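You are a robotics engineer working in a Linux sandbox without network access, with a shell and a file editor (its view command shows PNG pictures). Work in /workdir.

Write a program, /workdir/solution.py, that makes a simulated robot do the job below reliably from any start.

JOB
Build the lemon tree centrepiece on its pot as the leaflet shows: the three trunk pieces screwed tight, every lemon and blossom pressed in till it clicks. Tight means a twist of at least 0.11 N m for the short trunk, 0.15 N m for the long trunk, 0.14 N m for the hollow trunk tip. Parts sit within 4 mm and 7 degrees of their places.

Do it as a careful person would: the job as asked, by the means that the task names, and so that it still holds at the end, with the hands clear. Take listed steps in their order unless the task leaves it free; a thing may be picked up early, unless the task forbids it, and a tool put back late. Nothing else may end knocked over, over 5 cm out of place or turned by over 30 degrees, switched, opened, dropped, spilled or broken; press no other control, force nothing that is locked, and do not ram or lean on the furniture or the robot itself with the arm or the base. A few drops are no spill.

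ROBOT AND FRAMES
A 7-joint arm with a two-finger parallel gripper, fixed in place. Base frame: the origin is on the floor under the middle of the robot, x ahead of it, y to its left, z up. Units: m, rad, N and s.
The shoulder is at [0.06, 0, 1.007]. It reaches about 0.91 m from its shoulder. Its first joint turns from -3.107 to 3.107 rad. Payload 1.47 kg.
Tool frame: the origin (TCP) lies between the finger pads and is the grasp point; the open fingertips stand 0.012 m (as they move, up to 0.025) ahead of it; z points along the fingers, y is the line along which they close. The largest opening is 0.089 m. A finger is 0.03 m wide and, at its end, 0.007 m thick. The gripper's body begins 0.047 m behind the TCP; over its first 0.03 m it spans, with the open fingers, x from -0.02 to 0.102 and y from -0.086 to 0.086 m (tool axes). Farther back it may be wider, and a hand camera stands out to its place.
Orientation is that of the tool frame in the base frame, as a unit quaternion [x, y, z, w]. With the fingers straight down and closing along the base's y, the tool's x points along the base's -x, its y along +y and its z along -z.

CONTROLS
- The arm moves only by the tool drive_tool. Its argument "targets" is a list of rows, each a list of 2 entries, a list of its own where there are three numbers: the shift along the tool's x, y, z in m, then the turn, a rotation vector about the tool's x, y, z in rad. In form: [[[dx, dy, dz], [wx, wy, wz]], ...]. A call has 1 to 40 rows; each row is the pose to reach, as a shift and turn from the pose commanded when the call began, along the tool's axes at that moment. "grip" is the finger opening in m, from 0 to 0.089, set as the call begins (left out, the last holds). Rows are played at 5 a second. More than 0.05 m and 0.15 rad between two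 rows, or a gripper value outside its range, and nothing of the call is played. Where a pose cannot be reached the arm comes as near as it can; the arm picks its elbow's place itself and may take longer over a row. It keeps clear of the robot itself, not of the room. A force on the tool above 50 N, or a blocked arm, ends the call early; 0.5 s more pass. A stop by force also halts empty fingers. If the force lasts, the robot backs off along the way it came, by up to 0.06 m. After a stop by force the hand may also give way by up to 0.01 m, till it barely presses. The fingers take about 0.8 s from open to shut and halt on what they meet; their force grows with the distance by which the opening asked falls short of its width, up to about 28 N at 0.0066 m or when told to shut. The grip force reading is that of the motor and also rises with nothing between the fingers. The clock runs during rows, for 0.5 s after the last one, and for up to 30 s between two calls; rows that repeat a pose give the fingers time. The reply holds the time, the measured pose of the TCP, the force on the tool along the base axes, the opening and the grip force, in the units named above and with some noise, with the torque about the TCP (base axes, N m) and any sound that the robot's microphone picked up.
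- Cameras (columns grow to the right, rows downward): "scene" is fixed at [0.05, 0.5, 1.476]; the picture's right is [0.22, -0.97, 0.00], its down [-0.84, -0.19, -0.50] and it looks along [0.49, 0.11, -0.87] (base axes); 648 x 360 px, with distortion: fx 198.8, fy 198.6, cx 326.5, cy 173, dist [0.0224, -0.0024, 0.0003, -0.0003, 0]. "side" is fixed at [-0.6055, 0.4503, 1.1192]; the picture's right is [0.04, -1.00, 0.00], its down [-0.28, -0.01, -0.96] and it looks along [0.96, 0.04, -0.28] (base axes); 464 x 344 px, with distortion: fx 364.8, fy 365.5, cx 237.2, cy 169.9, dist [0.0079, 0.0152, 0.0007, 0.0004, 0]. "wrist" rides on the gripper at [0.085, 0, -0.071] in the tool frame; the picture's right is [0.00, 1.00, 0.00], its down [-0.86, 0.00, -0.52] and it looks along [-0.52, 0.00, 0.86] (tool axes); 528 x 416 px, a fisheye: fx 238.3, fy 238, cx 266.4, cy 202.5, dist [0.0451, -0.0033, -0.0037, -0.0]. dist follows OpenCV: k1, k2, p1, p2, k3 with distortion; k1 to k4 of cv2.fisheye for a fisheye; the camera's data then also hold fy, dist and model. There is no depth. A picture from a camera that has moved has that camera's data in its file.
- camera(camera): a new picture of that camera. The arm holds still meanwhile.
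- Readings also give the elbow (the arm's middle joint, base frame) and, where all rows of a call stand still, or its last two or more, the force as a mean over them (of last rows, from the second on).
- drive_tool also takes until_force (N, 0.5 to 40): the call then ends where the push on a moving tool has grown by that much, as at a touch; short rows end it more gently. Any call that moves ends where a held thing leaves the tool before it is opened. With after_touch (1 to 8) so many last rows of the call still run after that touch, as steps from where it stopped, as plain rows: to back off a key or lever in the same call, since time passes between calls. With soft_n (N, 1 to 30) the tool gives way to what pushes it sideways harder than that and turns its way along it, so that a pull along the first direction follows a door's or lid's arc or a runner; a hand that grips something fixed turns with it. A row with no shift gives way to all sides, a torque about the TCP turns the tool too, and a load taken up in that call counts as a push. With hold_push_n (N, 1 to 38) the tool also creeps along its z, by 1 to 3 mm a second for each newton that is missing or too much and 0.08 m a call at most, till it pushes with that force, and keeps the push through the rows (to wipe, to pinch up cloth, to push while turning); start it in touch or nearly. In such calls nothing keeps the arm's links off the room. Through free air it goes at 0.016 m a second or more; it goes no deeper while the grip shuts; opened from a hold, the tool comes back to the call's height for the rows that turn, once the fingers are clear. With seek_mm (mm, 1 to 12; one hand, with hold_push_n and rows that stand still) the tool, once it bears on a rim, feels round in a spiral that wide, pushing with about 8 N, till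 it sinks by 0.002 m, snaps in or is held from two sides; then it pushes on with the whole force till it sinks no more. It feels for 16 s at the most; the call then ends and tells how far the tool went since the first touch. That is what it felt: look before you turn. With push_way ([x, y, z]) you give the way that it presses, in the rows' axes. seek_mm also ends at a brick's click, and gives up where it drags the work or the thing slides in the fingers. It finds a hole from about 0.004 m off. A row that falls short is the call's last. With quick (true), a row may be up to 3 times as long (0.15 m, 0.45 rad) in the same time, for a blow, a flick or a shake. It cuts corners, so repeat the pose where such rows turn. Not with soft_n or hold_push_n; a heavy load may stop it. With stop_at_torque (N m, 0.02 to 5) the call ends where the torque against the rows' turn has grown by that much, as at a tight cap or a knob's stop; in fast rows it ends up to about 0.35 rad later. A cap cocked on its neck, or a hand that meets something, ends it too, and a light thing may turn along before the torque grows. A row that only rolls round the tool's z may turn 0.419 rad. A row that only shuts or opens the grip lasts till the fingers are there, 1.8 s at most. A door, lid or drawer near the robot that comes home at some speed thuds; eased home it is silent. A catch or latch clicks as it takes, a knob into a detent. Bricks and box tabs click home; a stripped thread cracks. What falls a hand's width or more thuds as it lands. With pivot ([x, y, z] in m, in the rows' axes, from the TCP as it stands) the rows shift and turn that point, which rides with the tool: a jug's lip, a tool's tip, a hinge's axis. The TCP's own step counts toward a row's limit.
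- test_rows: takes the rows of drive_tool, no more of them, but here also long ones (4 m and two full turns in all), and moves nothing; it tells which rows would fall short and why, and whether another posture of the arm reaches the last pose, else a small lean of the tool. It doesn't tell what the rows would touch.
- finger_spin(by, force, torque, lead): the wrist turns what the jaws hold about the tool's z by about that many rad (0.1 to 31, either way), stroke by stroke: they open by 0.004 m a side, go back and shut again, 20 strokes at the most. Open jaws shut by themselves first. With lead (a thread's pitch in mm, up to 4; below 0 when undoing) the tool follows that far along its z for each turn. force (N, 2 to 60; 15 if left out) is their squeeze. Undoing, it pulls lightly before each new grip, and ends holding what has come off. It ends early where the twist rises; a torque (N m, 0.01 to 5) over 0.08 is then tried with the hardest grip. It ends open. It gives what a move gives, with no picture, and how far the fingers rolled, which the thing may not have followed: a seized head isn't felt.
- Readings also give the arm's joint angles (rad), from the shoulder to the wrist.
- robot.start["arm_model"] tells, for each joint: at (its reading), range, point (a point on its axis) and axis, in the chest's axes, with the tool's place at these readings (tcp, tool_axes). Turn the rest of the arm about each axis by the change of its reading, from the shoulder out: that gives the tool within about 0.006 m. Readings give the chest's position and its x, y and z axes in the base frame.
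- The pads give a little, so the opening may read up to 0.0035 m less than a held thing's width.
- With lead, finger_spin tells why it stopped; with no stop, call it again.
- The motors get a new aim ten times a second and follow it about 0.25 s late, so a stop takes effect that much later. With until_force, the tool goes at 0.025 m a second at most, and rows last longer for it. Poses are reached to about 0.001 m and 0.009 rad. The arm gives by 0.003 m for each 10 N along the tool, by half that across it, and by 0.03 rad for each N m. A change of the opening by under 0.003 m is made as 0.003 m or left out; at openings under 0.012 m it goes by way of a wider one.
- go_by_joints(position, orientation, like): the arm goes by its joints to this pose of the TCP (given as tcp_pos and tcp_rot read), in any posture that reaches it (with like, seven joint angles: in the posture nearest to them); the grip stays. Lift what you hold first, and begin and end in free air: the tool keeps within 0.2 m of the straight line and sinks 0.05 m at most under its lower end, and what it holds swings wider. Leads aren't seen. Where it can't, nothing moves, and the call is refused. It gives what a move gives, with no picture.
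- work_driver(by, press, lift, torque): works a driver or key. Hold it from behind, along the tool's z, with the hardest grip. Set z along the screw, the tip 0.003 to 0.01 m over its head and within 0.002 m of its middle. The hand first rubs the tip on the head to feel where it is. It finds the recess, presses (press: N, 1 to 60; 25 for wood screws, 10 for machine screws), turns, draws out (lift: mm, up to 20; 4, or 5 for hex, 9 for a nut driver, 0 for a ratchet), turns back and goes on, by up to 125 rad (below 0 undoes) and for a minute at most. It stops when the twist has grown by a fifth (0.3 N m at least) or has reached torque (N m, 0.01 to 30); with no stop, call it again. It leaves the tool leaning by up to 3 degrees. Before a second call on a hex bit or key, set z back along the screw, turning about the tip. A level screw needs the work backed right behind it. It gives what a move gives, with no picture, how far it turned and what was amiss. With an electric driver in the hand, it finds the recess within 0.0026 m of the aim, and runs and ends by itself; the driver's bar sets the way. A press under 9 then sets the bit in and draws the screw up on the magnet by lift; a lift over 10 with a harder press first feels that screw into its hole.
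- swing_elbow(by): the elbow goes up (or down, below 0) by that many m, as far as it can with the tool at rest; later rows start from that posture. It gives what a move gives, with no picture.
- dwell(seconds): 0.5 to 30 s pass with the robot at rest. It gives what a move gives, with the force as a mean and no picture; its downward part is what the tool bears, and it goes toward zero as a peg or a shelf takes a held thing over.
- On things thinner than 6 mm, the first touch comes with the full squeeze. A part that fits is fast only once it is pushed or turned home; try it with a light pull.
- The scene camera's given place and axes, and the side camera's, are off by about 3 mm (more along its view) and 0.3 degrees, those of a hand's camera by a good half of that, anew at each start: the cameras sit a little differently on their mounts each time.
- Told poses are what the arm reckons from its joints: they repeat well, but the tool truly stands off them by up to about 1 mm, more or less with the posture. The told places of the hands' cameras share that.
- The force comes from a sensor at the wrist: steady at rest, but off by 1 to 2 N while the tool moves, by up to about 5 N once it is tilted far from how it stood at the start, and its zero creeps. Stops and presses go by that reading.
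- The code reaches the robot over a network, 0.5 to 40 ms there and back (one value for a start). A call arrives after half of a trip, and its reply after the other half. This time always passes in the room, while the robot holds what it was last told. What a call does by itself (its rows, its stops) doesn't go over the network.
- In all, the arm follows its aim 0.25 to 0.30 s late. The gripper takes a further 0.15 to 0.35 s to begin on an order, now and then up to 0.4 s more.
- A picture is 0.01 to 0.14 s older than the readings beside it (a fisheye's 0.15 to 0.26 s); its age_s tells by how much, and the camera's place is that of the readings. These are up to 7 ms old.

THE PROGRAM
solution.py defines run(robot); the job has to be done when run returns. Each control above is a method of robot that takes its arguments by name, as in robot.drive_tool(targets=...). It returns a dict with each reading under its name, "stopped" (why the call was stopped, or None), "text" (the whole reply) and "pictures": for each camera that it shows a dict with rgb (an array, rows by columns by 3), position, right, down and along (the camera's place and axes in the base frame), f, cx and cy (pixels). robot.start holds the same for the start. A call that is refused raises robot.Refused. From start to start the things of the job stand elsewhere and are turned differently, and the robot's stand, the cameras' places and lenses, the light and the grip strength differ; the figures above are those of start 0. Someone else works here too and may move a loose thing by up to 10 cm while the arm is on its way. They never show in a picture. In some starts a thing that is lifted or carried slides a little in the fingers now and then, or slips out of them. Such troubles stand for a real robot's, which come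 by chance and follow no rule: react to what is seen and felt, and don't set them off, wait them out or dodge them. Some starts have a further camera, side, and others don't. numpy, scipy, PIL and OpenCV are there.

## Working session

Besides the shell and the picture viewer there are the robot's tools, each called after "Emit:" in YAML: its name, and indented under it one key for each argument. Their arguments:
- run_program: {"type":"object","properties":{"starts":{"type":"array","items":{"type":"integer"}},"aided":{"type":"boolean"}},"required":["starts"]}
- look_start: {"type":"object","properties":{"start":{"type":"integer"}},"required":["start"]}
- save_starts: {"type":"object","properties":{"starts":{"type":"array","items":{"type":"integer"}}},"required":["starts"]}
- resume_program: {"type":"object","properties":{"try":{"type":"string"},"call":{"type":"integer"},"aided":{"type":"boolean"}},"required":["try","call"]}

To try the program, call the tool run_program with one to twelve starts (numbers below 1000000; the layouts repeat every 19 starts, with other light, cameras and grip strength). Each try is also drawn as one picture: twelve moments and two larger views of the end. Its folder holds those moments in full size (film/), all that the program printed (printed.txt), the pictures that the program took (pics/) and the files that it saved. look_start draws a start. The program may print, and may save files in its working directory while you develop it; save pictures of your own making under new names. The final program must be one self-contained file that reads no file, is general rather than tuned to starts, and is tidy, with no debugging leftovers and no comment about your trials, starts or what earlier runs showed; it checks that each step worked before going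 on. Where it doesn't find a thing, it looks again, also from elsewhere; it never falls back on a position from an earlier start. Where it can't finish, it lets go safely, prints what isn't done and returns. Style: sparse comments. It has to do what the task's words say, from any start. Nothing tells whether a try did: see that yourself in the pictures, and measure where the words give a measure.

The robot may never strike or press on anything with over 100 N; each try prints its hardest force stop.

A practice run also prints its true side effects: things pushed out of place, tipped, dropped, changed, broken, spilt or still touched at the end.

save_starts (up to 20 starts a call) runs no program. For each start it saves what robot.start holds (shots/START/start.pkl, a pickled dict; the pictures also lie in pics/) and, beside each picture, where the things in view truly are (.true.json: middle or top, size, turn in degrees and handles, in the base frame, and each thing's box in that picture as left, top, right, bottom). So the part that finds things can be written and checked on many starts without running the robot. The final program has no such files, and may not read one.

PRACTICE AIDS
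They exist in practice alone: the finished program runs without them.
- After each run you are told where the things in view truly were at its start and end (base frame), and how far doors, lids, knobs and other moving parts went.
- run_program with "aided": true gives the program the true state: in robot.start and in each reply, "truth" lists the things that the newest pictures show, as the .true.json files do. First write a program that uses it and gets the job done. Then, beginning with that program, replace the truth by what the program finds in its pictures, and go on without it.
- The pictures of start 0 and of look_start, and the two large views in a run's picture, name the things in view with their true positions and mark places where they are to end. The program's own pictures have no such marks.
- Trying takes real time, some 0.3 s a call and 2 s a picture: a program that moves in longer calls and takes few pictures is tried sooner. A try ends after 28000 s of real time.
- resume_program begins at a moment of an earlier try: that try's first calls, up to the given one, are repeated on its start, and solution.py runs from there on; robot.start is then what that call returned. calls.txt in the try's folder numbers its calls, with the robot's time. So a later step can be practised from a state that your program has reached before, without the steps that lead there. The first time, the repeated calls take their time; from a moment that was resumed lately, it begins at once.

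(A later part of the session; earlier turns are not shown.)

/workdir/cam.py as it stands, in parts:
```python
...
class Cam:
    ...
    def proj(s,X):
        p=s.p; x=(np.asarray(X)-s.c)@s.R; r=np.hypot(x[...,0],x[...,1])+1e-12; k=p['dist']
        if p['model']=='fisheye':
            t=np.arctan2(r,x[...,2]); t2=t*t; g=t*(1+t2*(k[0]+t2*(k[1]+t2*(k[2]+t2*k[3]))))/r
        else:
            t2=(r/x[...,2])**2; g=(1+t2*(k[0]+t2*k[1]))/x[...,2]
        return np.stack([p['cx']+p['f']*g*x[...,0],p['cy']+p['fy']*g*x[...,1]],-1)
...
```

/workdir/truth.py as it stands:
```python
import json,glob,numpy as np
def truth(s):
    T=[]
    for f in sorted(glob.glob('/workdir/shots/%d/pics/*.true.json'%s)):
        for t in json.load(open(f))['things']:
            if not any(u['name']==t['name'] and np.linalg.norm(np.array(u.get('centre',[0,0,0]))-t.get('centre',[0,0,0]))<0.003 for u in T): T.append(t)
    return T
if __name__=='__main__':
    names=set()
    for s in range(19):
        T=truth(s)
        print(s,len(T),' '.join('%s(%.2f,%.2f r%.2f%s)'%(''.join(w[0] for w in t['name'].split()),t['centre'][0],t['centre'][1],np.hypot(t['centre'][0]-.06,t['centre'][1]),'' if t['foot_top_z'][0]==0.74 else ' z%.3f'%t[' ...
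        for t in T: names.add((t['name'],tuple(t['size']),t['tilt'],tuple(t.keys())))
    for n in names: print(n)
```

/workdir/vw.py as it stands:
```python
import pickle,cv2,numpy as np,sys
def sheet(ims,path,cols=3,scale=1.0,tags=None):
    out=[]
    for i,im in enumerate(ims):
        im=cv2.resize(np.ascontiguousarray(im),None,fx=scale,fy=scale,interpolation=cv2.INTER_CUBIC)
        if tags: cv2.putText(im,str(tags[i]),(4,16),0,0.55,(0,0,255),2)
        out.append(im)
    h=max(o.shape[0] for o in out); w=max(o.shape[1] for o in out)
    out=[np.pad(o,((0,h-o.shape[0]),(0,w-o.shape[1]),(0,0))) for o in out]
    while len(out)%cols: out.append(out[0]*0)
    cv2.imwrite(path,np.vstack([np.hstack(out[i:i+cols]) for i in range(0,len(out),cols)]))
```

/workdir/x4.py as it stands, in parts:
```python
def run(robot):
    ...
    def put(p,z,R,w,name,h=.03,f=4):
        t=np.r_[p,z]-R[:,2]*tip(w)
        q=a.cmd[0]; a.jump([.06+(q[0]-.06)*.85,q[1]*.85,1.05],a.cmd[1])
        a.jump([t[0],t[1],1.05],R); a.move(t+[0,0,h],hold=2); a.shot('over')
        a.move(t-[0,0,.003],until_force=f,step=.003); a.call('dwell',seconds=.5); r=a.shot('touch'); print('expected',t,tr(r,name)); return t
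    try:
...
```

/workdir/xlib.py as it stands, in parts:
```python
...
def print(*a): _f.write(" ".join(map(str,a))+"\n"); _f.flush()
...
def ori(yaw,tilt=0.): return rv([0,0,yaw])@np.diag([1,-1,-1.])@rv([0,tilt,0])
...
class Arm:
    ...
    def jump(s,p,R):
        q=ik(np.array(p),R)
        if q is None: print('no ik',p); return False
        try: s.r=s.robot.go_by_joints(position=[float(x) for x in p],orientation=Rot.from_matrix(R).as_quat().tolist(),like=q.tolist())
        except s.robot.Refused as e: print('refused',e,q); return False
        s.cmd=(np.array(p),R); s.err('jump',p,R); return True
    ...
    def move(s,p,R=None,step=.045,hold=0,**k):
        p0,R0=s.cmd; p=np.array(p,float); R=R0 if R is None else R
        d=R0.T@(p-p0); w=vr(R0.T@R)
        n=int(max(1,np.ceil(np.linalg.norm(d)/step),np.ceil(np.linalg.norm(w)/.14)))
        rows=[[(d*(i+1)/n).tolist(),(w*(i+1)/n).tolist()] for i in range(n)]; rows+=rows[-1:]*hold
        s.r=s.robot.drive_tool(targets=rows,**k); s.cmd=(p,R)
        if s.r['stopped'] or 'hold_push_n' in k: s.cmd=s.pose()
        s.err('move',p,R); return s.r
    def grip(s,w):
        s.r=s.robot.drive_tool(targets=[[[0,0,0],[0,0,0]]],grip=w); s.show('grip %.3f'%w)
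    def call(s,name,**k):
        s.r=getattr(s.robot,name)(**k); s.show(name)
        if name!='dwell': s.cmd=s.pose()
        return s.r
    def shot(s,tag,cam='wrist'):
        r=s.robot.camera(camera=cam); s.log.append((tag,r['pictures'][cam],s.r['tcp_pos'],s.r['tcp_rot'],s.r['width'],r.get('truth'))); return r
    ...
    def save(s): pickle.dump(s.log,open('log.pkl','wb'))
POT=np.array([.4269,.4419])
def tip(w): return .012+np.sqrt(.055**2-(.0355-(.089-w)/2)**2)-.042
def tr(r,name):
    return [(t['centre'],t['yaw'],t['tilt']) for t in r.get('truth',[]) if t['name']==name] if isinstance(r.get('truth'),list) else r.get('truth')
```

Emit:
resume_program:
  try: "006_start0"
  call: 118
  aided: true

```text
start 0: the program ran to its end; ended at 392 s after 14 calls; force stops 0; side effects: tree lemon on the floor; picture: runs/007_start0/film.png
truly, at the start (base frame, m): large leaf wreath middle [0.725, 0.355, 0.755], turned -44.0 degrees; small leaf wreath middle [0.334, 0.649, 0.755], turned -46.0 degrees; short trunk middle [0.449, 0.184, 0.779], turned -113.0 degrees; long trunk middle [0.576, 0.196, 0.793], turned -13.0 degrees; hollow trunk tip middle [0.461, 0.321, 0.763], turned -104.0 degrees; lemon pick middle [-0.058, 0.662, 0.777], turned 11.0 degrees; lemon pick middle [0.283, 0.406, 0.777], turned 11.0 degrees; lemon pick middle [0.38, 0.249, 0.777], turned -167.0 degrees; lemon pick middle [0.105, 0.457, 0.777], turned -120.0 degrees; lemon pick middle [0.138, 0.607, 0.783], turned -45.0 degrees; lemon pick middle [0.227, 0.596, 0.777], turned 83.0 degrees; lemon pick middle [0.243, 0.503, 0.783], turned -45.0 degrees; blossom pick middle [0.567, 0.27, 0.765], turned -9.0 degrees; blossom pick middle [0.61, 0.018, 0.765], turned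 -128.0 degrees; blossom pick middle [0.613, 0.53, 0.765], turned -9.0 degrees; blossom pick middle [0.5, 0.144, 0.765], turned -17.0 degrees
truly, at the end (base frame, m): large leaf wreath middle [0.427, 0.441, 0.857], turned -52.0 degrees; small leaf wreath middle [0.334, 0.65, 0.755], turned -46.0 degrees; short trunk middle [0.427, 0.441, 0.849], turned -88.0 degrees; long trunk middle [0.427, 0.441, 0.925], turned -87.0 degrees; hollow trunk tip middle [0.461, 0.321, 0.763], turned -104.0 degrees; lemon pick middle [-0.058, 0.662, 0.777], turned 11.0 degrees; lemon pick middle [-0.3, 0.466, 0.022], turned 85.0 degrees; lemon pick middle [0.38, 0.249, 0.777], turned -167.0 degrees; lemon pick middle [0.325, 0.568, 0.763], turned 34.0 degrees; lemon pick middle [0.138, 0.607, 0.783], turned -45.0 degrees; lemon pick middle [0.227, 0.596, 0.777], turned 83.0 degrees; lemon pick middle [0.243, 0.503, 0.783], turned -45.0 degrees; blossom pick middle [0.567, 0.27, 0.765], turned -9.0 degrees; blossom pick middle [0.61, 0.018, 0.765], turned -128.0 degrees; blossom pick middle [0.613, 0.53, 0.765], turned -9.0 degrees; blossom pick middle [0.5, 0.144, 0.765], turned -17.0 degrees
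```

```bash
cd /workdir; sed -E 's/ q \[[^]]*\]//; s/stopped in row ([0-9]+): the force on the tool changed.{0,25}/STOP\1/' runs/007_start0/log.txt | grep -v "chest" | cut -c1-300
```

```text
move e [ 0.  0. 12.] [-2. -1. -0.] t 374.3 [0.3781, 0.4024, 0.8824] F [-0.4, -0.2, 0.9] T [-0.01, -0.03, -0.01] w 0.0 21.7 STOP5
move e [ 0.1  0.1 12. ] [0. 0. 0.] t 376.2 [0.3782, 0.4025, 0.8824] F [-0.4, -0.5, 1.4] T [-0.01, 0.01, 0.0] w 0.0 22.3 STOP7
move e [ 0.1 -0.2 12. ] [0. 0. 0.] t 378.3 [0.3782, 0.4022, 0.8824] F [-0.6, -0.5, 1.6] T [-0.01, -0.02, -0.01] w 0.0 22.1 STOP7
move e [ 0.1  0.1 11.8] [ 3. -1.  0.] t 380.3 [0.3782, 0.4025, 0.8822] F [-5.4, -7.6, 21.4] T [-0.22, 0.16, -0.01] w 0.0 21.7  
move e [ 0.1  0.1 11.8] [ 4. -1. -2.] t 381.1 [0.3782, 0.4025, 0.8822] F [-5.3, -7.5, 21.2] T [-0.22, 0.16, 0.0] w 0.0 22.3  ['mean force: [-5.3, -7.52, 21.19]']
drive_tool t 383.7 [0.3782, 0.4026, 0.8822] F [-4.7, -6.8, 19.5] T [-0.19, 0.17, -0.01] w 0.0 22.2  ['mean force: [-4.91, -7.04, 20.04]']
[]
move e [ 0.1  0.1 -0.2] [0. 0. 0.] t 384.9 [0.3782, 0.4025, 0.8822] F [-4.4, -5.0, 18.8] T [-0.17, 0.16, -0.04] w 0.0 22.0  ['mean force: [-4.47, -5.16, 18.85]']
move e [ 0.1  0.2 -1.2] [0. 0. 0.] t 386.1 [0.3782, 0.4026, 0.8822] F [-3.8, -4.2, 17.1] T [-0.15, 0.16, -0.05] w 0.0 22.0  ['mean force: [-3.84, -4.23, 17.14]']
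move e [ 0.1  0.2 -2.2] [0. 0. 0.] t 387.3 [0.3782, 0.4026, 0.8822] F [-3.3, -3.5, 15.4] T [-0.14, 0.13, -0.05] w 0.0 22.3  ['mean force: [-3.26, -3.55, 15.45]']
move e [ 0.1  0.2 -3.2] [-2. -1.  2.] t 388.5 [0.3782, 0.4026, 0.8822] F [-2.7, -2.7, 13.6] T [-0.12, 0.12, -0.03] w 0.0 21.8  ['mean force: [-2.67, -2.74, 13.6]']
move e [ 0.2  0.2 -4.1] [-2. -1.  2.] t 389.6 [0.3783, 0.4026, 0.8823] F [-2.1, -2.0, 11.9] T [-0.12, 0.1, -0.01] w 0.0 21.9  ['mean force: [-2.11, -2.02, 11.9]']
grip 0.060 t 392.1 [0.3785, 0.4028, 0.8821] F [-0.1, 0.0, 0.6] T [0.0, -0.02, 0.0] w 0.0604 0.1  ['mean force: [-0.19, 0.04, 1.05]']
[]
```

View /workdir/runs/007_start0/film.png

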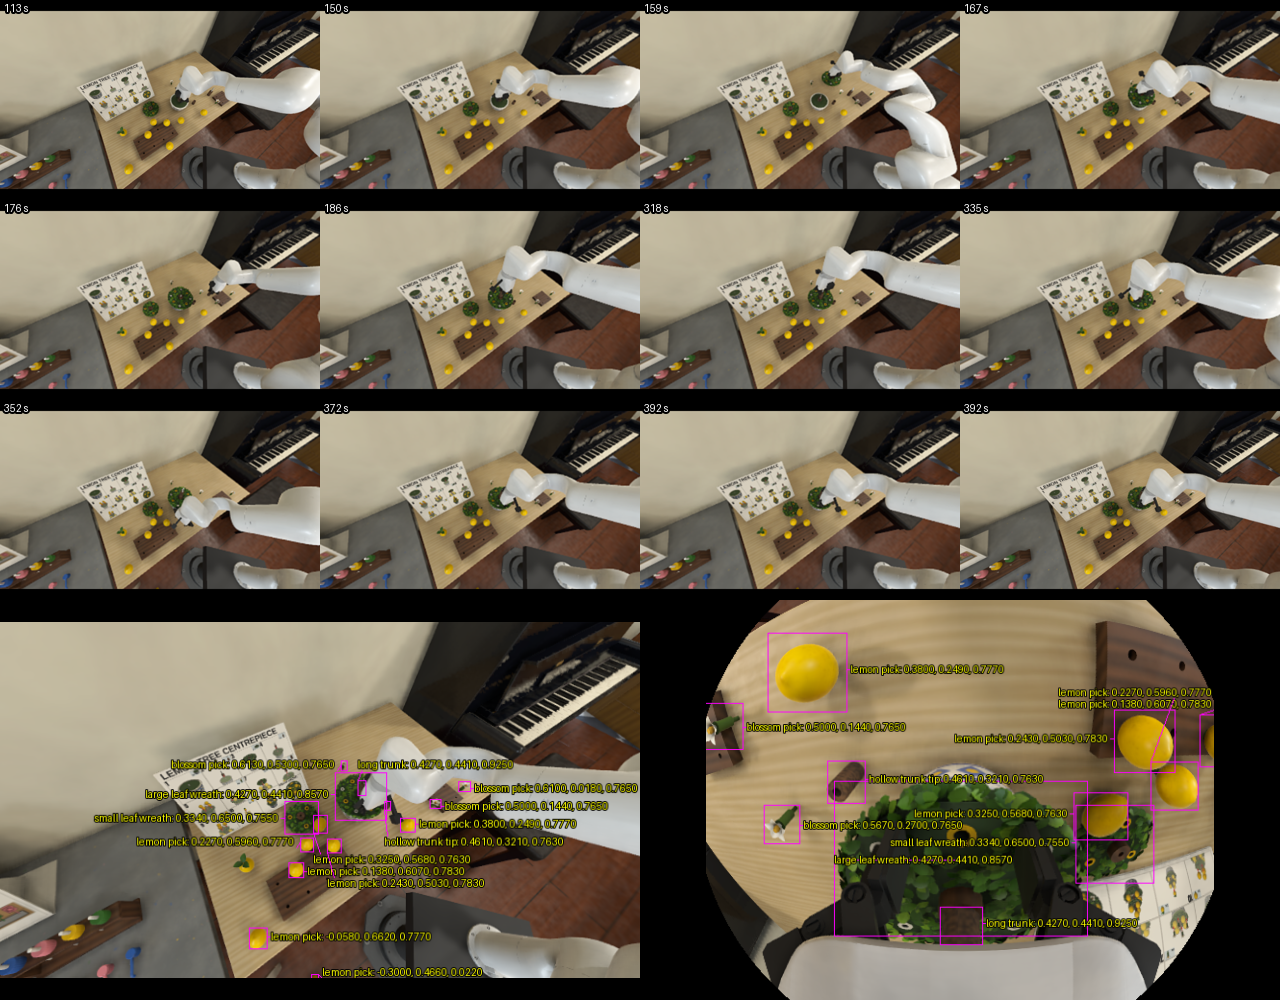

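```bash
cd /workdir; grep -n spin runs/006_start0/calls.txt | tail -2
cat > x5.py <<'E'
def run(robot):
    a=Arm(robot)
    def fetch(p,z,R,w,wo,name):
        t=np.r_[p,z]-R[:,2]*tip(w)
        a.move([*a.cmd[0][:2],max(.95,a.cmd[0][2])]); a.grip(wo)
        a.jump([t[0],t[1],t[2]+.08],R); a.move(t,hold=1); a.grip(0.); a.shot('held')
        a.move(t+[0,0,.08]); r=a.shot('lift'); return t
    def put(p,z,R,w,name,h=.03,f=2):
        t=np.r_[p,z]-R[:,2]*tip(w)
        q=a.cmd[0]; a.jump([.06+(q[0]-.06)*.85,q[1]*.85,1.05],a.cmd[1])
        a.jump([t[0],t[1],1.05],R); a.move(t+[0,0,h],hold=2); a.shot('over')
        a.move(t-[0,0,.003],until_force=f,step=.003); a.call('dwell',seconds=.5); print('expected',t); state(name); return t
    def state(name):
        r=a.shot('s'); print([x for x in tr(r,name) if x[0][2]>.8])
    def txt(): print([l for l in a.r['text'].split('\n') if not any(l.startswith(k) for k in ('tcp','time','force','ft_','width','grasp','joint','elbow','chest','mean'))])
    try:
        a.move([*POT,1.03]); r=a.shot('above'); y=np.radians(tr(r,'large leaf wreath')[0][1]); C=np.array([.4265,.4410])
        fetch(np.array([.1055,.4573]),.74+.022,ori(2.9),.047,.075,'lemon pick')
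        an=y+np.pi; s=C+.063*np.array([np.cos(an),np.sin(an)])
        t=put(s,.845+.022,ori(an),.047,'lemon pick',.025)
        a.call('drive_tool',targets=[[[0,0,0],[0,0,0]]]*5,hold_push_n=8,seek_mm=3); txt(); state('lemon pick')
        for f in (12,16,20,25,30):
            a.call('drive_tool',targets=[[[0,0,0],[0,0,0]]]*10,hold_push_n=f); txt()
        state('lemon pick')
        a.call('drive_tool',targets=[[[0,0,0],[0,0,0]]]*15,hold_push_n=1); txt()
        a.grip(.06); a.move([*s,1.03]); state('lemon pick')
        fetch(np.array([.61,.018]),.74+.035,ori(1.5),.03,.055,'blossom pick')
        an=y+np.pi*1.25; s=C+.070*np.array([np.cos(an),np.sin(an)])
        t=put(s,.845+.035,ori(an),.03,'blossom pick',.025)
        a.call('drive_tool',targets=[[[0,0,0],[0,0,0]]]*5,hold_push_n=8,seek_mm=3); txt(); state('blossom pick')
        for f in (12,16,20,25):
            a.call('drive_tool',targets=[[[0,0,0],[0,0,0]]]*10,hold_push_n=f); txt()
        state('blossom pick')
        a.call('drive_tool',targets=[[[0,0,0],[0,0,0]]]*15,hold_push_n=1); txt()
        a.grip(.038); a.move([*s,1.03]); state('blossom pick')
    finally: a.save()
E
cat xlib.py x5.py > solution.py
```

```text
62:62 252.3 s finger_spin
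64:64 317.7 s finger_spin
```

Emit:
resume_program:
  try: "006_start0"
  call: 64
  aided: true

```text
start 0: the program ran to its end; ended at 424 s after 55 calls; force stops 0; side effects: none; picture: runs/008_start0/film.png
truly, at the start (base frame, m): large leaf wreath middle [0.725, 0.355, 0.755], turned -44.0 degrees; small leaf wreath middle [0.334, 0.649, 0.755], turned -46.0 degrees; short trunk middle [0.449, 0.184, 0.779], turned -113.0 degrees; long trunk middle [0.576, 0.196, 0.793], turned -13.0 degrees; hollow trunk tip middle [0.461, 0.321, 0.763], turned -104.0 degrees; lemon pick middle [-0.058, 0.662, 0.777], turned 11.0 degrees; lemon pick middle [0.283, 0.406, 0.777], turned 11.0 degrees; lemon pick middle [0.38, 0.249, 0.777], turned -167.0 degrees; lemon pick middle [0.105, 0.457, 0.777], turned -120.0 degrees; lemon pick middle [0.138, 0.607, 0.783], turned -45.0 degrees; lemon pick middle [0.227, 0.596, 0.777], turned 83.0 degrees; lemon pick middle [0.243, 0.503, 0.783], turned -45.0 degrees; blossom pick middle [0.567, 0.27, 0.765], turned -9.0 degrees; blossom pick middle [0.61, 0.018, 0.765], turned -128.0 degrees; blossom pick middle [0.613, 0.53, 0.765], turned -9.0 degrees; blossom pick middle [0.5, 0.144, 0.765], turned -17.0 degrees
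truly, at the end (base frame, m): large leaf wreath middle [0.424, 0.439, 0.857], turned -54.0 degrees; small leaf wreath middle [0.334, 0.649, 0.755], turned -46.0 degrees; short trunk middle [0.424, 0.44, 0.849], turned -89.0 degrees; long trunk middle [0.424, 0.44, 0.925], turned -88.0 degrees; hollow trunk tip middle [0.461, 0.321, 0.763], turned -104.0 degrees; lemon pick middle [-0.058, 0.662, 0.777], turned 11.0 degrees; lemon pick middle [0.283, 0.406, 0.777], turned 11.0 degrees; lemon pick middle [0.38, 0.249, 0.777], turned -167.0 degrees; lemon pick middle [0.387, 0.49, 0.881], turned -156.0 degrees; lemon pick middle [0.138, 0.607, 0.783], turned -45.0 degrees; lemon pick middle [0.227, 0.596, 0.777], turned 83.0 degrees; lemon pick middle [0.243, 0.503, 0.783], turned -45.0 degrees; blossom pick middle [0.567, 0.27, 0.765], turned -9.0 degrees; blossom pick middle [0.36, 0.435, 0.867], turned 39.0 degrees; blossom pick middle [0.613, 0.53, 0.765], turned -9.0 degrees; blossom pick middle [0.5, 0.144, 0.765], turned -17.0 degrees
```

```bash
cd /workdir; cat > lg.sh <<'E'
sed -E 's/ q \[[^]]*\]//; s/stopped in row ([0-9]+): the force on the tool changed.{0,25}/STOP\1/; s/ T \[[^]]*\]//' $1 | grep -v -E "^jump|^grip 0.0[4-9]|^\[\]$" | cut -c1-${2:-220}
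E
sh lg.sh runs/008_start0/log.txt 260
```

```text
move e [-0.7 -0.5  0.1] [0. 0. 0.] t 318.6 [0.4262, 0.4414, 1.0301] F [0.0, 0.1, 0.4] w 0.0376 0.1  
move e [-0.4 -0.4  0.2] [0. 0. 0.] t 319.5 [0.4265, 0.4415, 1.0302] F [0.1, 0.0, 0.6] w 0.0376 0.2  ['mean force: [0.1, 0.04, 0.63]']
move e [ 0.1 -0.8 -0.1] [-2.  2. -1.] t 324.8 [0.1056, 0.4565, 0.785] F [-0.1, -0.2, 0.6] w 0.0744 0.1  
grip 0.000 t 326.7 [0.1053, 0.457, 0.7852] F [0.0, -0.2, 0.5] w 0.0472 27.7  ['mean force: [-0.02, -0.07, 0.65]']
move e [ 0.4 -0.1  0.2] [ 0.  2. -1.] t 327.9 [0.1059, 0.4572, 0.8653] F [0.0, -0.2, 0.3] w 0.0472 28.0  
move e [-0.3 -0.4 -0.1] [-1. -2.  1.] t 332.6 [0.3866, 0.4896, 0.915] F [-0.2, 0.0, 0.6] w 0.0472 27.7  ['mean force: [0.17, 0.21, 0.08]']
move e [-0.1 -0.2 14.6] [ 1. -3.  1.] t 334.6 [0.3868, 0.4898, 0.9017] F [0.0, -0.3, 0.3] w 0.0472 27.6 STOP7
dwell t 335.6 [0.3868, 0.4898, 0.9019] F [0.0, -0.4, 0.4] w 0.0472 27.8  ['mean force: [-0.06, -0.35, 0.35]']
expected [0.3869 0.49   0.8901]
[([0.386, 0.49, 0.894], -157.0, 0)]
drive_tool t 353.4 [0.388, 0.4906, 0.8905] F [-1.8, 7.2, 6.6] w 0.0472 27.9  ['mean force: [-0.85, 0.2, 8.05]', 'the tool went since the first touch: [0.001, 0.0003, 0.0]']
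['the tool went since the first touch: [0.001, 0.0003, 0.0]']
[([0.387, 0.49, 0.882], -158.0, 1)]
drive_tool t 356.0 [0.3881, 0.4903, 0.8902] F [-3.7, 4.8, 12.4] w 0.0472 28.3  ['mean force: [-3.32, 5.37, 11.23]']
drive_tool t 358.6 [0.3881, 0.4903, 0.8893] F [-3.2, 4.1, 15.9] w 0.0472 27.8  ['mean force: [-3.52, 4.11, 15.16]']
drive_tool t 361.2 [0.388, 0.4904, 0.8889] F [-4.7, 1.8, 20.7] w 0.0472 28.2  ['mean force: [-4.49, 2.5, 19.29]', 'heard: snap']
['heard: snap']
drive_tool t 363.8 [0.3882, 0.4906, 0.8888] F [-6.3, -0.2, 25.3] w 0.0472 27.3  ['mean force: [-5.97, 0.12, 24.43]']
drive_tool t 366.4 [0.3891, 0.4907, 0.884] F [-6.1, -1.7, 28.0] w 0.0472 27.5  ['mean force: [-7.21, -2.24, 27.79]']
[([0.388, 0.491, 0.881], -157.0, 2)]
drive_tool t 370.0 [0.3864, 0.4886, 0.8844] F [-4.0, 5.1, 0.6] w 0.0472 27.5  ['mean force: [-3.12, 5.64, 3.28]']
move e [ 4.1 -3.6 -1.2] [-7.  8. -8.] t 373.1 [0.391, 0.4864, 1.0288] F [0.1, -0.1, 0.6] w 0.0604 0.1  
[([0.385, 0.489, 0.881], -157.0, 0)]
move e [ 4.5 -3.8 -1.8] [-7.  8. -9.] t 373.9 [0.3914, 0.4862, 1.0282] F [0.1, -0.1, 0.3] w 0.0604 0.1  ['mean force: [0.1, -0.15, 0.29]']
move e [-0.3 -0.6  0.1] [ 3. -0.  3.] t 378.0 [0.6097, 0.0174, 0.7998] F [-0.2, 0.0, 0.5] w 0.0552 0.1  
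grip 0.000 t 380.0 [0.6098, 0.0174, 0.8001] F [-0.1, -0.1, 0.7] w 0.0304 27.7  ['mean force: [-0.16, -0.15, 0.57]']
move e [0.2 0.1 1. ] [ 3. -0.  3.] t 381.1 [0.6102, 0.0181, 0.8807] F [-0.3, -0.1, 0.3] w 0.0304 27.8  
move e [0.6 0.3 0.4] [-0. -2. -3.] t 387.4 [0.3575, 0.4486, 0.9301] F [0.0, -0.2, 0.4] w 0.0304 27.5  ['mean force: [0.2, -0.1, 0.14]']
move e [ 0.6  0.2 16.3] [-0. -2. -3.] t 389.2 [0.3575, 0.4485, 0.918] F [0.1, -0.2, 1.1] w 0.0304 28.4 STOP6
dwell t 390.2 [0.3575, 0.4485, 0.918] F [0.1, -0.2, 0.8] w 0.0304 27.6  ['mean force: [0.09, -0.27, 0.91]']
expected [0.3569 0.4483 0.9047]
[([0.357, 0.448, 0.884], -40.0, 1)]
drive_tool t 407.5 [0.36, 0.4457, 0.9167] F [-0.2, -2.9, 8.9] w 0.03 28.0  ['mean force: [-0.65, -1.0, 8.25]', 'the tool went since the first touch: [0.0026, -0.003, -0.0013]']
['the tool went since the first touch: [0.0026, -0.003, -0.0013]']
[([0.359, 0.445, 0.883], -38.0, 2)]
drive_tool t 410.1 [0.3601, 0.4464, 0.9168] F [-0.1, -3.4, 11.7] w 0.03 27.3  ['mean force: [-0.32, -3.56, 11.68]']
drive_tool t 412.7 [0.3601, 0.4466, 0.9168] F [-0.9, -3.8, 15.6] w 0.03 27.9  ['mean force: [-1.0, -3.82, 15.42]']
drive_tool t 415.2 [0.3606, 0.4479, 0.916] F [-1.0, -3.4, 19.4] w 0.0304 27.4  ['mean force: [-1.17, -3.8, 19.11]']
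drive_tool t 417.8 [0.3614, 0.449, 0.9158] F [-2.4, -4.7, 25.3] w 0.0304 27.3  ['mean force: [-2.11, -4.78, 24.26]']
[([0.359, 0.448, 0.883], -38.0, 4)]
drive_tool t 421.5 [0.3585, 0.4464, 0.916] F [-0.2, -0.2, 2.3] w 0.0304 27.8  ['mean force: [0.47, 0.05, 3.11]']
grip 0.038 t 422.6 [0.3586, 0.4459, 0.914] F [-0.3, -2.1, -0.7] w 0.0376 0.0  ['mean force: [-0.28, -1.31, 0.79]']
move e [ 0.  -0.2 -0.1] [0. 0. 0.] t 423.8 [0.3569, 0.4481, 1.0299] F [-0.1, -0.1, 0.1] w 0.038 0.1  
[([0.36, 0.435, 0.867], 39.0, 75)]
```

```bash
cd /workdir
cat > c1.py <<'E'
from cam import *
from truth import truth
from vw import sheet
ims=[]
for s in range(19):
    d=pickle.load(open('shots/%d/start.pkl'%s,'rb')); c=Cam(d['pictures']['wrist']); T=truth(s); f=cv2.blur(c.rgb,(3,3)).astype(float)
    def at(X):
        uv=c.proj(X).round().astype(int)
        return f[uv[1],uv[0]] if 40<uv[0]<490 and 5<uv[1]<235 and np.hypot(*(uv-[266,202]))<250 else None
    G={}
    for t in T:
        X=np.array(t['centre']); k=t['name'].split()[0]
        if k in('short','long','hollow'): k='trunk'; X[2]=.758
        if k=='blossom': X[2]=.758
        if k in('large','small'): continue
        v=at(X)
        if v is not None: G.setdefault(k,[]).append(v)
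        for a in range(6):
            v=at([X[0]+.05*np.cos(a),X[1]+.05*np.sin(a),.74])
            if v is not None: G.setdefault('table',[]).append(v)
    print(s,' '.join('%s %s'%(k,np.median(G[k],0).astype(int)) for k in sorted(G)),'body',f[390,266].astype(int))
    ims.append(c.rgb[...,::-1])
sheet(ims[:18],'v/a.png',6,.55)
E
python3 c1.py
```

```text
0 blossom [64 80 32] lemon [205 161   1] table [181 157 109] trunk [88 62 42] body [202 200 197]
1 blossom [69 75 24] lemon [253 201  15] table [212 170 106] trunk [99 66 43] body [217 201 184]
2 blossom [62 69 35] lemon [191 161   9] table [127 111  81] trunk [60 47 37] body [187 189 195]
3 lemon [222 176  18] table [152 124  77] body [170 163 155]
4 blossom [ 80 101  44] lemon [237 182   6] table [179 150 103] trunk [84 63 48] body [237 229 221]
5 blossom [52 56 20] lemon [227 186  12] table [150 129  77] trunk [76 57 40] body [196 195 179]
6 blossom [93 92 60] lemon [168 125   0] table [152 126  86] trunk [72 51 36] body [135 128 119]
7 blossom [147 126  83] lemon [227 177  15] table [170 143  95] trunk [84 61 44] body [182 190 197]
8 blossom [70 72 40] lemon [174 127   2] table [132 106  72] trunk [61 39 26] body [197 191 188]
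9 blossom [80 68 50] lemon [149 111   1] table [119 100  68] trunk [73 56 40] body [197 203 204]
10 blossom [116 101  56] lemon [202 152   2] table [168 134  91] trunk [100  71  51] body [191 180 173]
11 blossom [59 67 26] lemon [222 177  23] table [162 135  92] trunk [85 63 46] body [219 212 208]
12 blossom [79 77 46] lemon [254 233  48] table [198 165 109] trunk [108  79  56] body [248 236 223]
13 blossom [108 106  80] lemon [169 125   1] table [129 106  70] trunk [52 35 21] body [137 132 125]
14 blossom [29 34 11] table [111  93  62] trunk [68 47 32] body [168 164 157]
15 blossom [ 93 103  46] lemon [254 231  49] table [232 193 127] trunk [114  80  55] body [194 189 184]
16 blossom [98 92 59] lemon [154 117   9] table [117  98  70] trunk [50 34 24] body [140 137 138]
17 blossom [89 97 47] lemon [246 183   3] table [210 173 117] trunk [106  77  57] body [213 193 171]
18 blossom [56 63 25] lemon [175 128   1] table [152 122  78] trunk [76 54 37] body [130 119 109]
```

View /workdir/v/a.png

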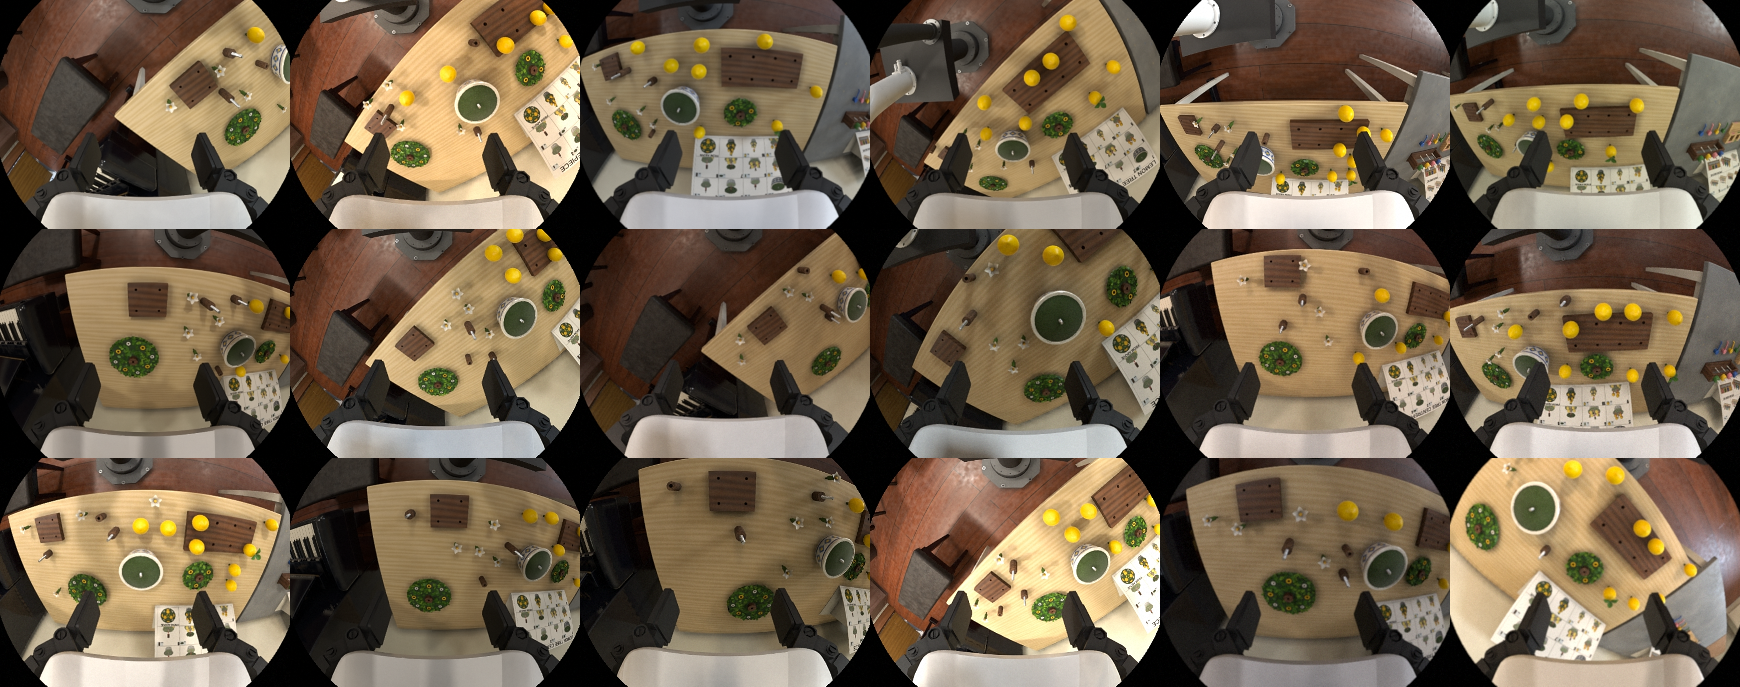

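```bash
cd /workdir; mkdir -p src; cat > src/a_core.py <<'E'
"""Builds the lemon tree centrepiece, guided by the wrist camera and the force sensor."""
from dataclasses import dataclass, field

import cv2
import numpy as np
from scipy import ndimage
from scipy.optimize import least_squares
from scipy.spatial.transform import Rotation

UP = np.array([0.0, 0.0, 1.0])


class Trouble(Exception):
    """A step did not work."""


# ---------------------------------------------------------------- geometry

def rot(vector):
    return cv2.Rodrigues(np.asarray(vector, float))[0]


def rotvec(matrix):
    return Rotation.from_matrix(matrix).as_rotvec()


def unit(v):
    return v / (np.linalg.norm(v, axis=-1, keepdims=True) + 1e-12)


def wrap(angle, period=2 * np.pi):
    return (angle + period / 2) % period - period / 2


def level(angle):
    """The horizontal unit vector, or vectors, with this bearing."""
    angle = np.asarray(angle, float)
    return np.stack([np.cos(angle), np.sin(angle), 0 * angle], -1)


def bearing(v):
    return np.arctan2(v[..., 1], v[..., 0])


def apart(a, b):
    return np.linalg.norm((np.asarray(a) - b)[..., :2], axis=-1)


def between(a, b):
    return np.arccos(np.clip(a @ b, -1, 1))


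def swing(a, b):
    """The smallest rotation that takes direction a to direction b."""
    return rot(unit(np.cross(a, b)) * between(a, b))


def ramp(x, low, high):
    return np.clip((x - low) / (high - low), 0, 1)


# ---------------------------------------------------------------- the robot's shape

SHOULDER = np.array([0.06, 0.0, 1.007])
JOINT_AXES = np.array([[0, 0, 1.0], [0, 1, 0]] * 3 + [[0, 0, 1]])
JOINT_POINTS = SHOULDER + [[0, 0, 0], [0, 0, 0], [0, 0, 0.293], [0.0525, 0, 0.293],
                           [-0.025, 0, 0.6355], [-0.025, 0, 0.6355], [-0.101, 0, 0.7325]]
UPRIGHT_TCP = SHOULDER + [-0.101, 0, 0.8825]
JOINT_LOW = np.array([-3.0, -1.9, -3.0, 0.62, -3.0, -1.55, -2.97])
JOINT_HIGH = np.array([3.0, 1.95, 3.0, 3.05, 3.0, 3.0, 2.97])
LENS = np.array([0.085, 0.0, -0.071])
SIGHT = np.array([-0.516, 0.0, 0.857])
WIDEST = 0.089


def heading(p):
    return bearing(p - SHOULDER)


def orientation(yaw, tilt=0.0):
    """Fingers down with the camera on the side 'yaw'; a positive tilt raises the camera."""
    return rot([0, 0, yaw]) @ np.diag([1.0, -1.0, -1.0]) @ rot([0, tilt, 0])


def forward(q):
    turn, shift, points, axes = np.eye(3), np.zeros(3), [], []
    for axis, point, angle in zip(JOINT_AXES, JOINT_POINTS, q):
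        points.append(turn @ point + shift)
        axes.append(turn @ axis)
        step = rot(axis * angle)
        shift = turn @ (point - step @ point) + shift
        turn = turn @ step
    return turn @ UPRIGHT_TCP + shift, turn * [-1, -1, 1], np.array(points), np.array(axes)


def posture(p, R):
    """Joint angles that reach a pose with the elbow up, or None."""
    if np.linalg.norm(p - 0.247 * R[:, 2] - SHOULDER) > 0.725:
        return None
    h = heading(p - 0.247 * R[:, 2])
    q = np.array([h, 0.3, 0, 1.7, 0, 1.1, wrap(h - np.arctan2(R[0, 1], -R[1, 1]))])
    for _ in range(30):
        tcp, turn, points, axes = forward(q)
        error = np.r_[p - tcp, 0.3 * rotvec(R @ turn.T)]
        if np.linalg.norm(error) < 1e-4:
            q[[4, 6]] = wrap(q[[4, 6]])
            return q if np.all((q > JOINT_LOW) & (q < JOINT_HIGH)) else None
        J = np.vstack([np.cross(axes, tcp - points).T, 0.3 * axes.T])
        J[:, 2] = 0
        step = J.T @ np.linalg.solve(J @ J.T + 1e-5 * np.eye(6), error)
        q = q + step * min(1.0, 0.5 / np.abs(step).max())
        q[3] = max(q[3], 0.5)
    return None


def fingertip(width):
    """How far the fingertips stand ahead of the TCP: they swing on links as they close."""
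    return np.sqrt(0.055 ** 2 - (width / 2 - 0.009) ** 2) - 0.030


def finger_boxes(width):
    """Both fingers as boxes (x, y and z ranges) in the tool frame."""
    w, tip = width / 2, fingertip(width)
    right = [((-0.015, 0.015), (w, w + 0.007), (tip - 0.017, tip)),
             ((-0.015, 0.015), (w, w + 0.012), (tip - 0.040, tip - 0.017)),
             ((-0.017, 0.017), (w + 0.002, w + 0.022), (tip - 0.050, tip - 0.036)),
             ((-0.017, 0.017), (w + 0.002, w + 0.036), (-0.075, tip - 0.047))]
    return right + [(x, (-y[1], -y[0]), z) for x, y, z in right]


PALM = ((-0.02, 0.022), (-0.056, 0.056), (-0.077, -0.047))
CAMERA_BOX = ((0.02, 0.102), (-0.05, 0.05), (-0.11, -0.047))
WRIST_BOX = ((-0.04, 0.04), (-0.055, 0.055), (-0.25, -0.077))


def box_surface(box, step):
    ticks = [np.linspace(a, b, int(np.ceil((b - a) / step)) + 1) for a, b in box]
    points = np.stack(np.meshgrid(*ticks, indexing="ij"), -1).reshape(-1, 3)
    return points[np.isclose(points[..., None], np.array(box)).any((1, 2))]
E
cat > src/b_view.py <<'E'


# ---------------------------------------------------------------- pictures

TABLE_TINT = np.array([1.0, 0.83, 0.57])


def table_colour(rgb, usable, tint, tolerance):
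    """The colour of the table top in a picture, or None where little of it shows."""
    pixels = rgb[::3, ::3][usable[::3, ::3]] + 1
    pixels = pixels[(pixels[:, 0] > 60) & (pixels[:, 0] < 250)]
    hue = np.log(pixels[:, 1:] / pixels[:, :1])
    for spread in tolerance:
        alike = pixels[(np.abs(hue - np.log(tint[1:])) < [spread, 2 * spread]).all(1)]
        if len(alike) < 400:
            return None
        tint = np.median(alike / alike[:, :1], 0)
    return tint * np.median(alike[:, 0])


class View:
    """A wrist picture with its geometry and its maps of the kit's colours."""

    def __init__(self, picture, tcp, tool, width, mount, tint):
        self.rgb = picture["rgb"].astype(np.float32)
        self.focal = np.array([picture["f"], picture["fy"]])
        self.centre = np.array([picture["cx"], picture["cy"]])
        self.dist = np.r_[np.asarray(picture["dist"])[::-1], 1.0]
        u, _, v = np.linalg.svd(np.array([picture["right"], picture["down"], picture["along"]]).T)
        self.told = np.asarray(picture["position"], float), u @ v
        self.tcp, self.tool = tcp, tool
        self.remount(mount)
        self.usable = self.free_of_gripper(width)
        self.classify(tint)

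    def remount(self, mount):
        """Corrects the camera's told pose by a shift and a turn in its own axes."""
        position, axes = self.told
        self.eye, self.axes = position + axes @ mount[:3], axes @ rot(mount[3:])
        return self

    def project(self, points):
        p = (points - self.eye) @ self.axes
        off_axis = np.hypot(p[..., 0], p[..., 1]) + 1e-12
        angle = np.minimum(np.arctan2(off_axis, p[..., 2]), 1.6)
        scale = angle * np.polyval(self.dist, angle ** 2) / off_axis
        return self.centre + self.focal * p[..., :2] * scale[..., None]

    def ray(self, pixels):
        p = (pixels - self.centre) / self.focal
        radius = np.linalg.norm(p, axis=-1, keepdims=True)
        angle = radius
        for _ in range(5):
            angle = radius / np.polyval(self.dist, angle ** 2)
        return np.concatenate([np.sin(angle) * unit(p), np.cos(angle)], -1) @ self.axes.T

    def on_plane(self, pixels, z):
        ray = self.ray(pixels)
        return self.eye + ray * (z - self.eye[2]) / np.minimum(ray[..., 2:], -1e-3)

    def free_of_gripper(self, width):
        rows, cols = np.indices(self.rgb.shape[:2])
        mask = (np.hypot(cols - self.centre[0], rows - self.centre[1]) < 1.14 * self.focal[0]).astype(np.uint8)
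        for box in finger_boxes(width) + [PALM]:
            pixels = self.project(self.tcp + box_surface(box, 0.02) @ self.tool.T)
            cv2.fillConvexPoly(mask, cv2.convexHull(pixels.round().astype(np.int32)), 0)
        return cv2.erode(mask, np.ones((3, 3), np.uint8)) > 0

    def classify(self, tint):
        rgb = cv2.GaussianBlur(self.rgb, (0, 0), 0.6)
        table = table_colour(rgb, self.usable, tint, [0.04])
        self.light = 170.0 if table is None else table[0]
        n = rgb / (tint * self.light).astype(np.float32) + 0.02
        bright = n[..., :2].mean(-1)
        green, blue = np.log(n[..., 1] / n[..., 0]), np.log(n[..., 2] / n[..., 1])
        # Where the red channel is at its limit, yellow and beige look greener than they are.
        green -= ramp(rgb[..., 0], 235, 253) * np.clip(green, 0, 0.2)
        self.maps = {
            "yellow": ramp(-blue, 0.35, 0.7) * ramp(-green, -0.24, -0.14) * ramp(bright, 0.22, 0.34),
            "green": ramp(green, 0.17, 0.29) * ramp(-blue, -0.42, -0.28) * ramp(-bright, -1.2, -0.95),
            "white": ramp(blue, 0.1, 0.22) * ramp(bright, 0.55, 0.8) * ramp(green, -0.02, 0.04),
            "brown": ramp(-green, 0.025, 0.085) * ramp(-bright, -0.85, -0.65) * ramp(blue, -0.5, -0.3),
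            "table": ramp(-abs(green), -0.08, -0.05) * ramp(-abs(blue), -0.22, -0.13) * ramp(bright, 0.4, 0.55)}
        self.maps["usable"] = self.usable.astype(np.float32)

    def sample(self, image, pixels):
        """Values of a map, given by name or as an array, at these pixels."""
        image = self.maps[image] if isinstance(image, str) else image
        grid = pixels.reshape(-1, pixels.shape[-2] if pixels.ndim > 2 else 1, 2).astype(np.float32)
        values = cv2.remap(image, grid, None, cv2.INTER_LINEAR)
        return values.reshape(pixels.shape[:-1] + image.shape[2:])
E
cat > t1.py <<'E'
exec(open('src/a_core.py').read()+open('src/b_view.py').read())
import pickle
from vw import sheet
cal=np.load('cal0.npy')
def paint(v):
    o=np.zeros_like(v.rgb)
    for k,c in (('yellow',(0,255,255)),('green',(0,200,0)),('white',(255,255,255)),('brown',(0,0,255)),('table',(110,80,60))): o+=v.maps[k][...,None]*c
    o=np.clip(o,0,255); o[~v.usable]*=.3; return o.astype(np.uint8)
if __name__=='__main__':
    L=pickle.load(open('runs/006_start0/log.pkl','rb')); ims=[]
    for i in (7,9,18,32,34,15):
        l=L[i]; v=View(l[1],np.array(l[2]),Rotation.from_quat(l[3]).as_matrix(),l[4],cal,np.array([1,.85,.59]))
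        im=l[1]['rgb'][...,::-1].astype(float); im=(255*(im/255)**.6).astype(np.uint8).copy()
        cs,_=cv2.findContours(v.usable.astype(np.uint8),cv2.RETR_LIST,cv2.CHAIN_APPROX_NONE); cv2.drawContours(im,cs,-1,(0,0,255),1)
        ims.append((im,paint(v)))
    sheet([a for a,b in ims[:3]]+[b for a,b in ims[:3]]+[a for a,b in ims[3:]]+[b for a,b in ims[3:]],'v/a.png',3,1)
E
python3 t1.py
```

```text
(no output)
```

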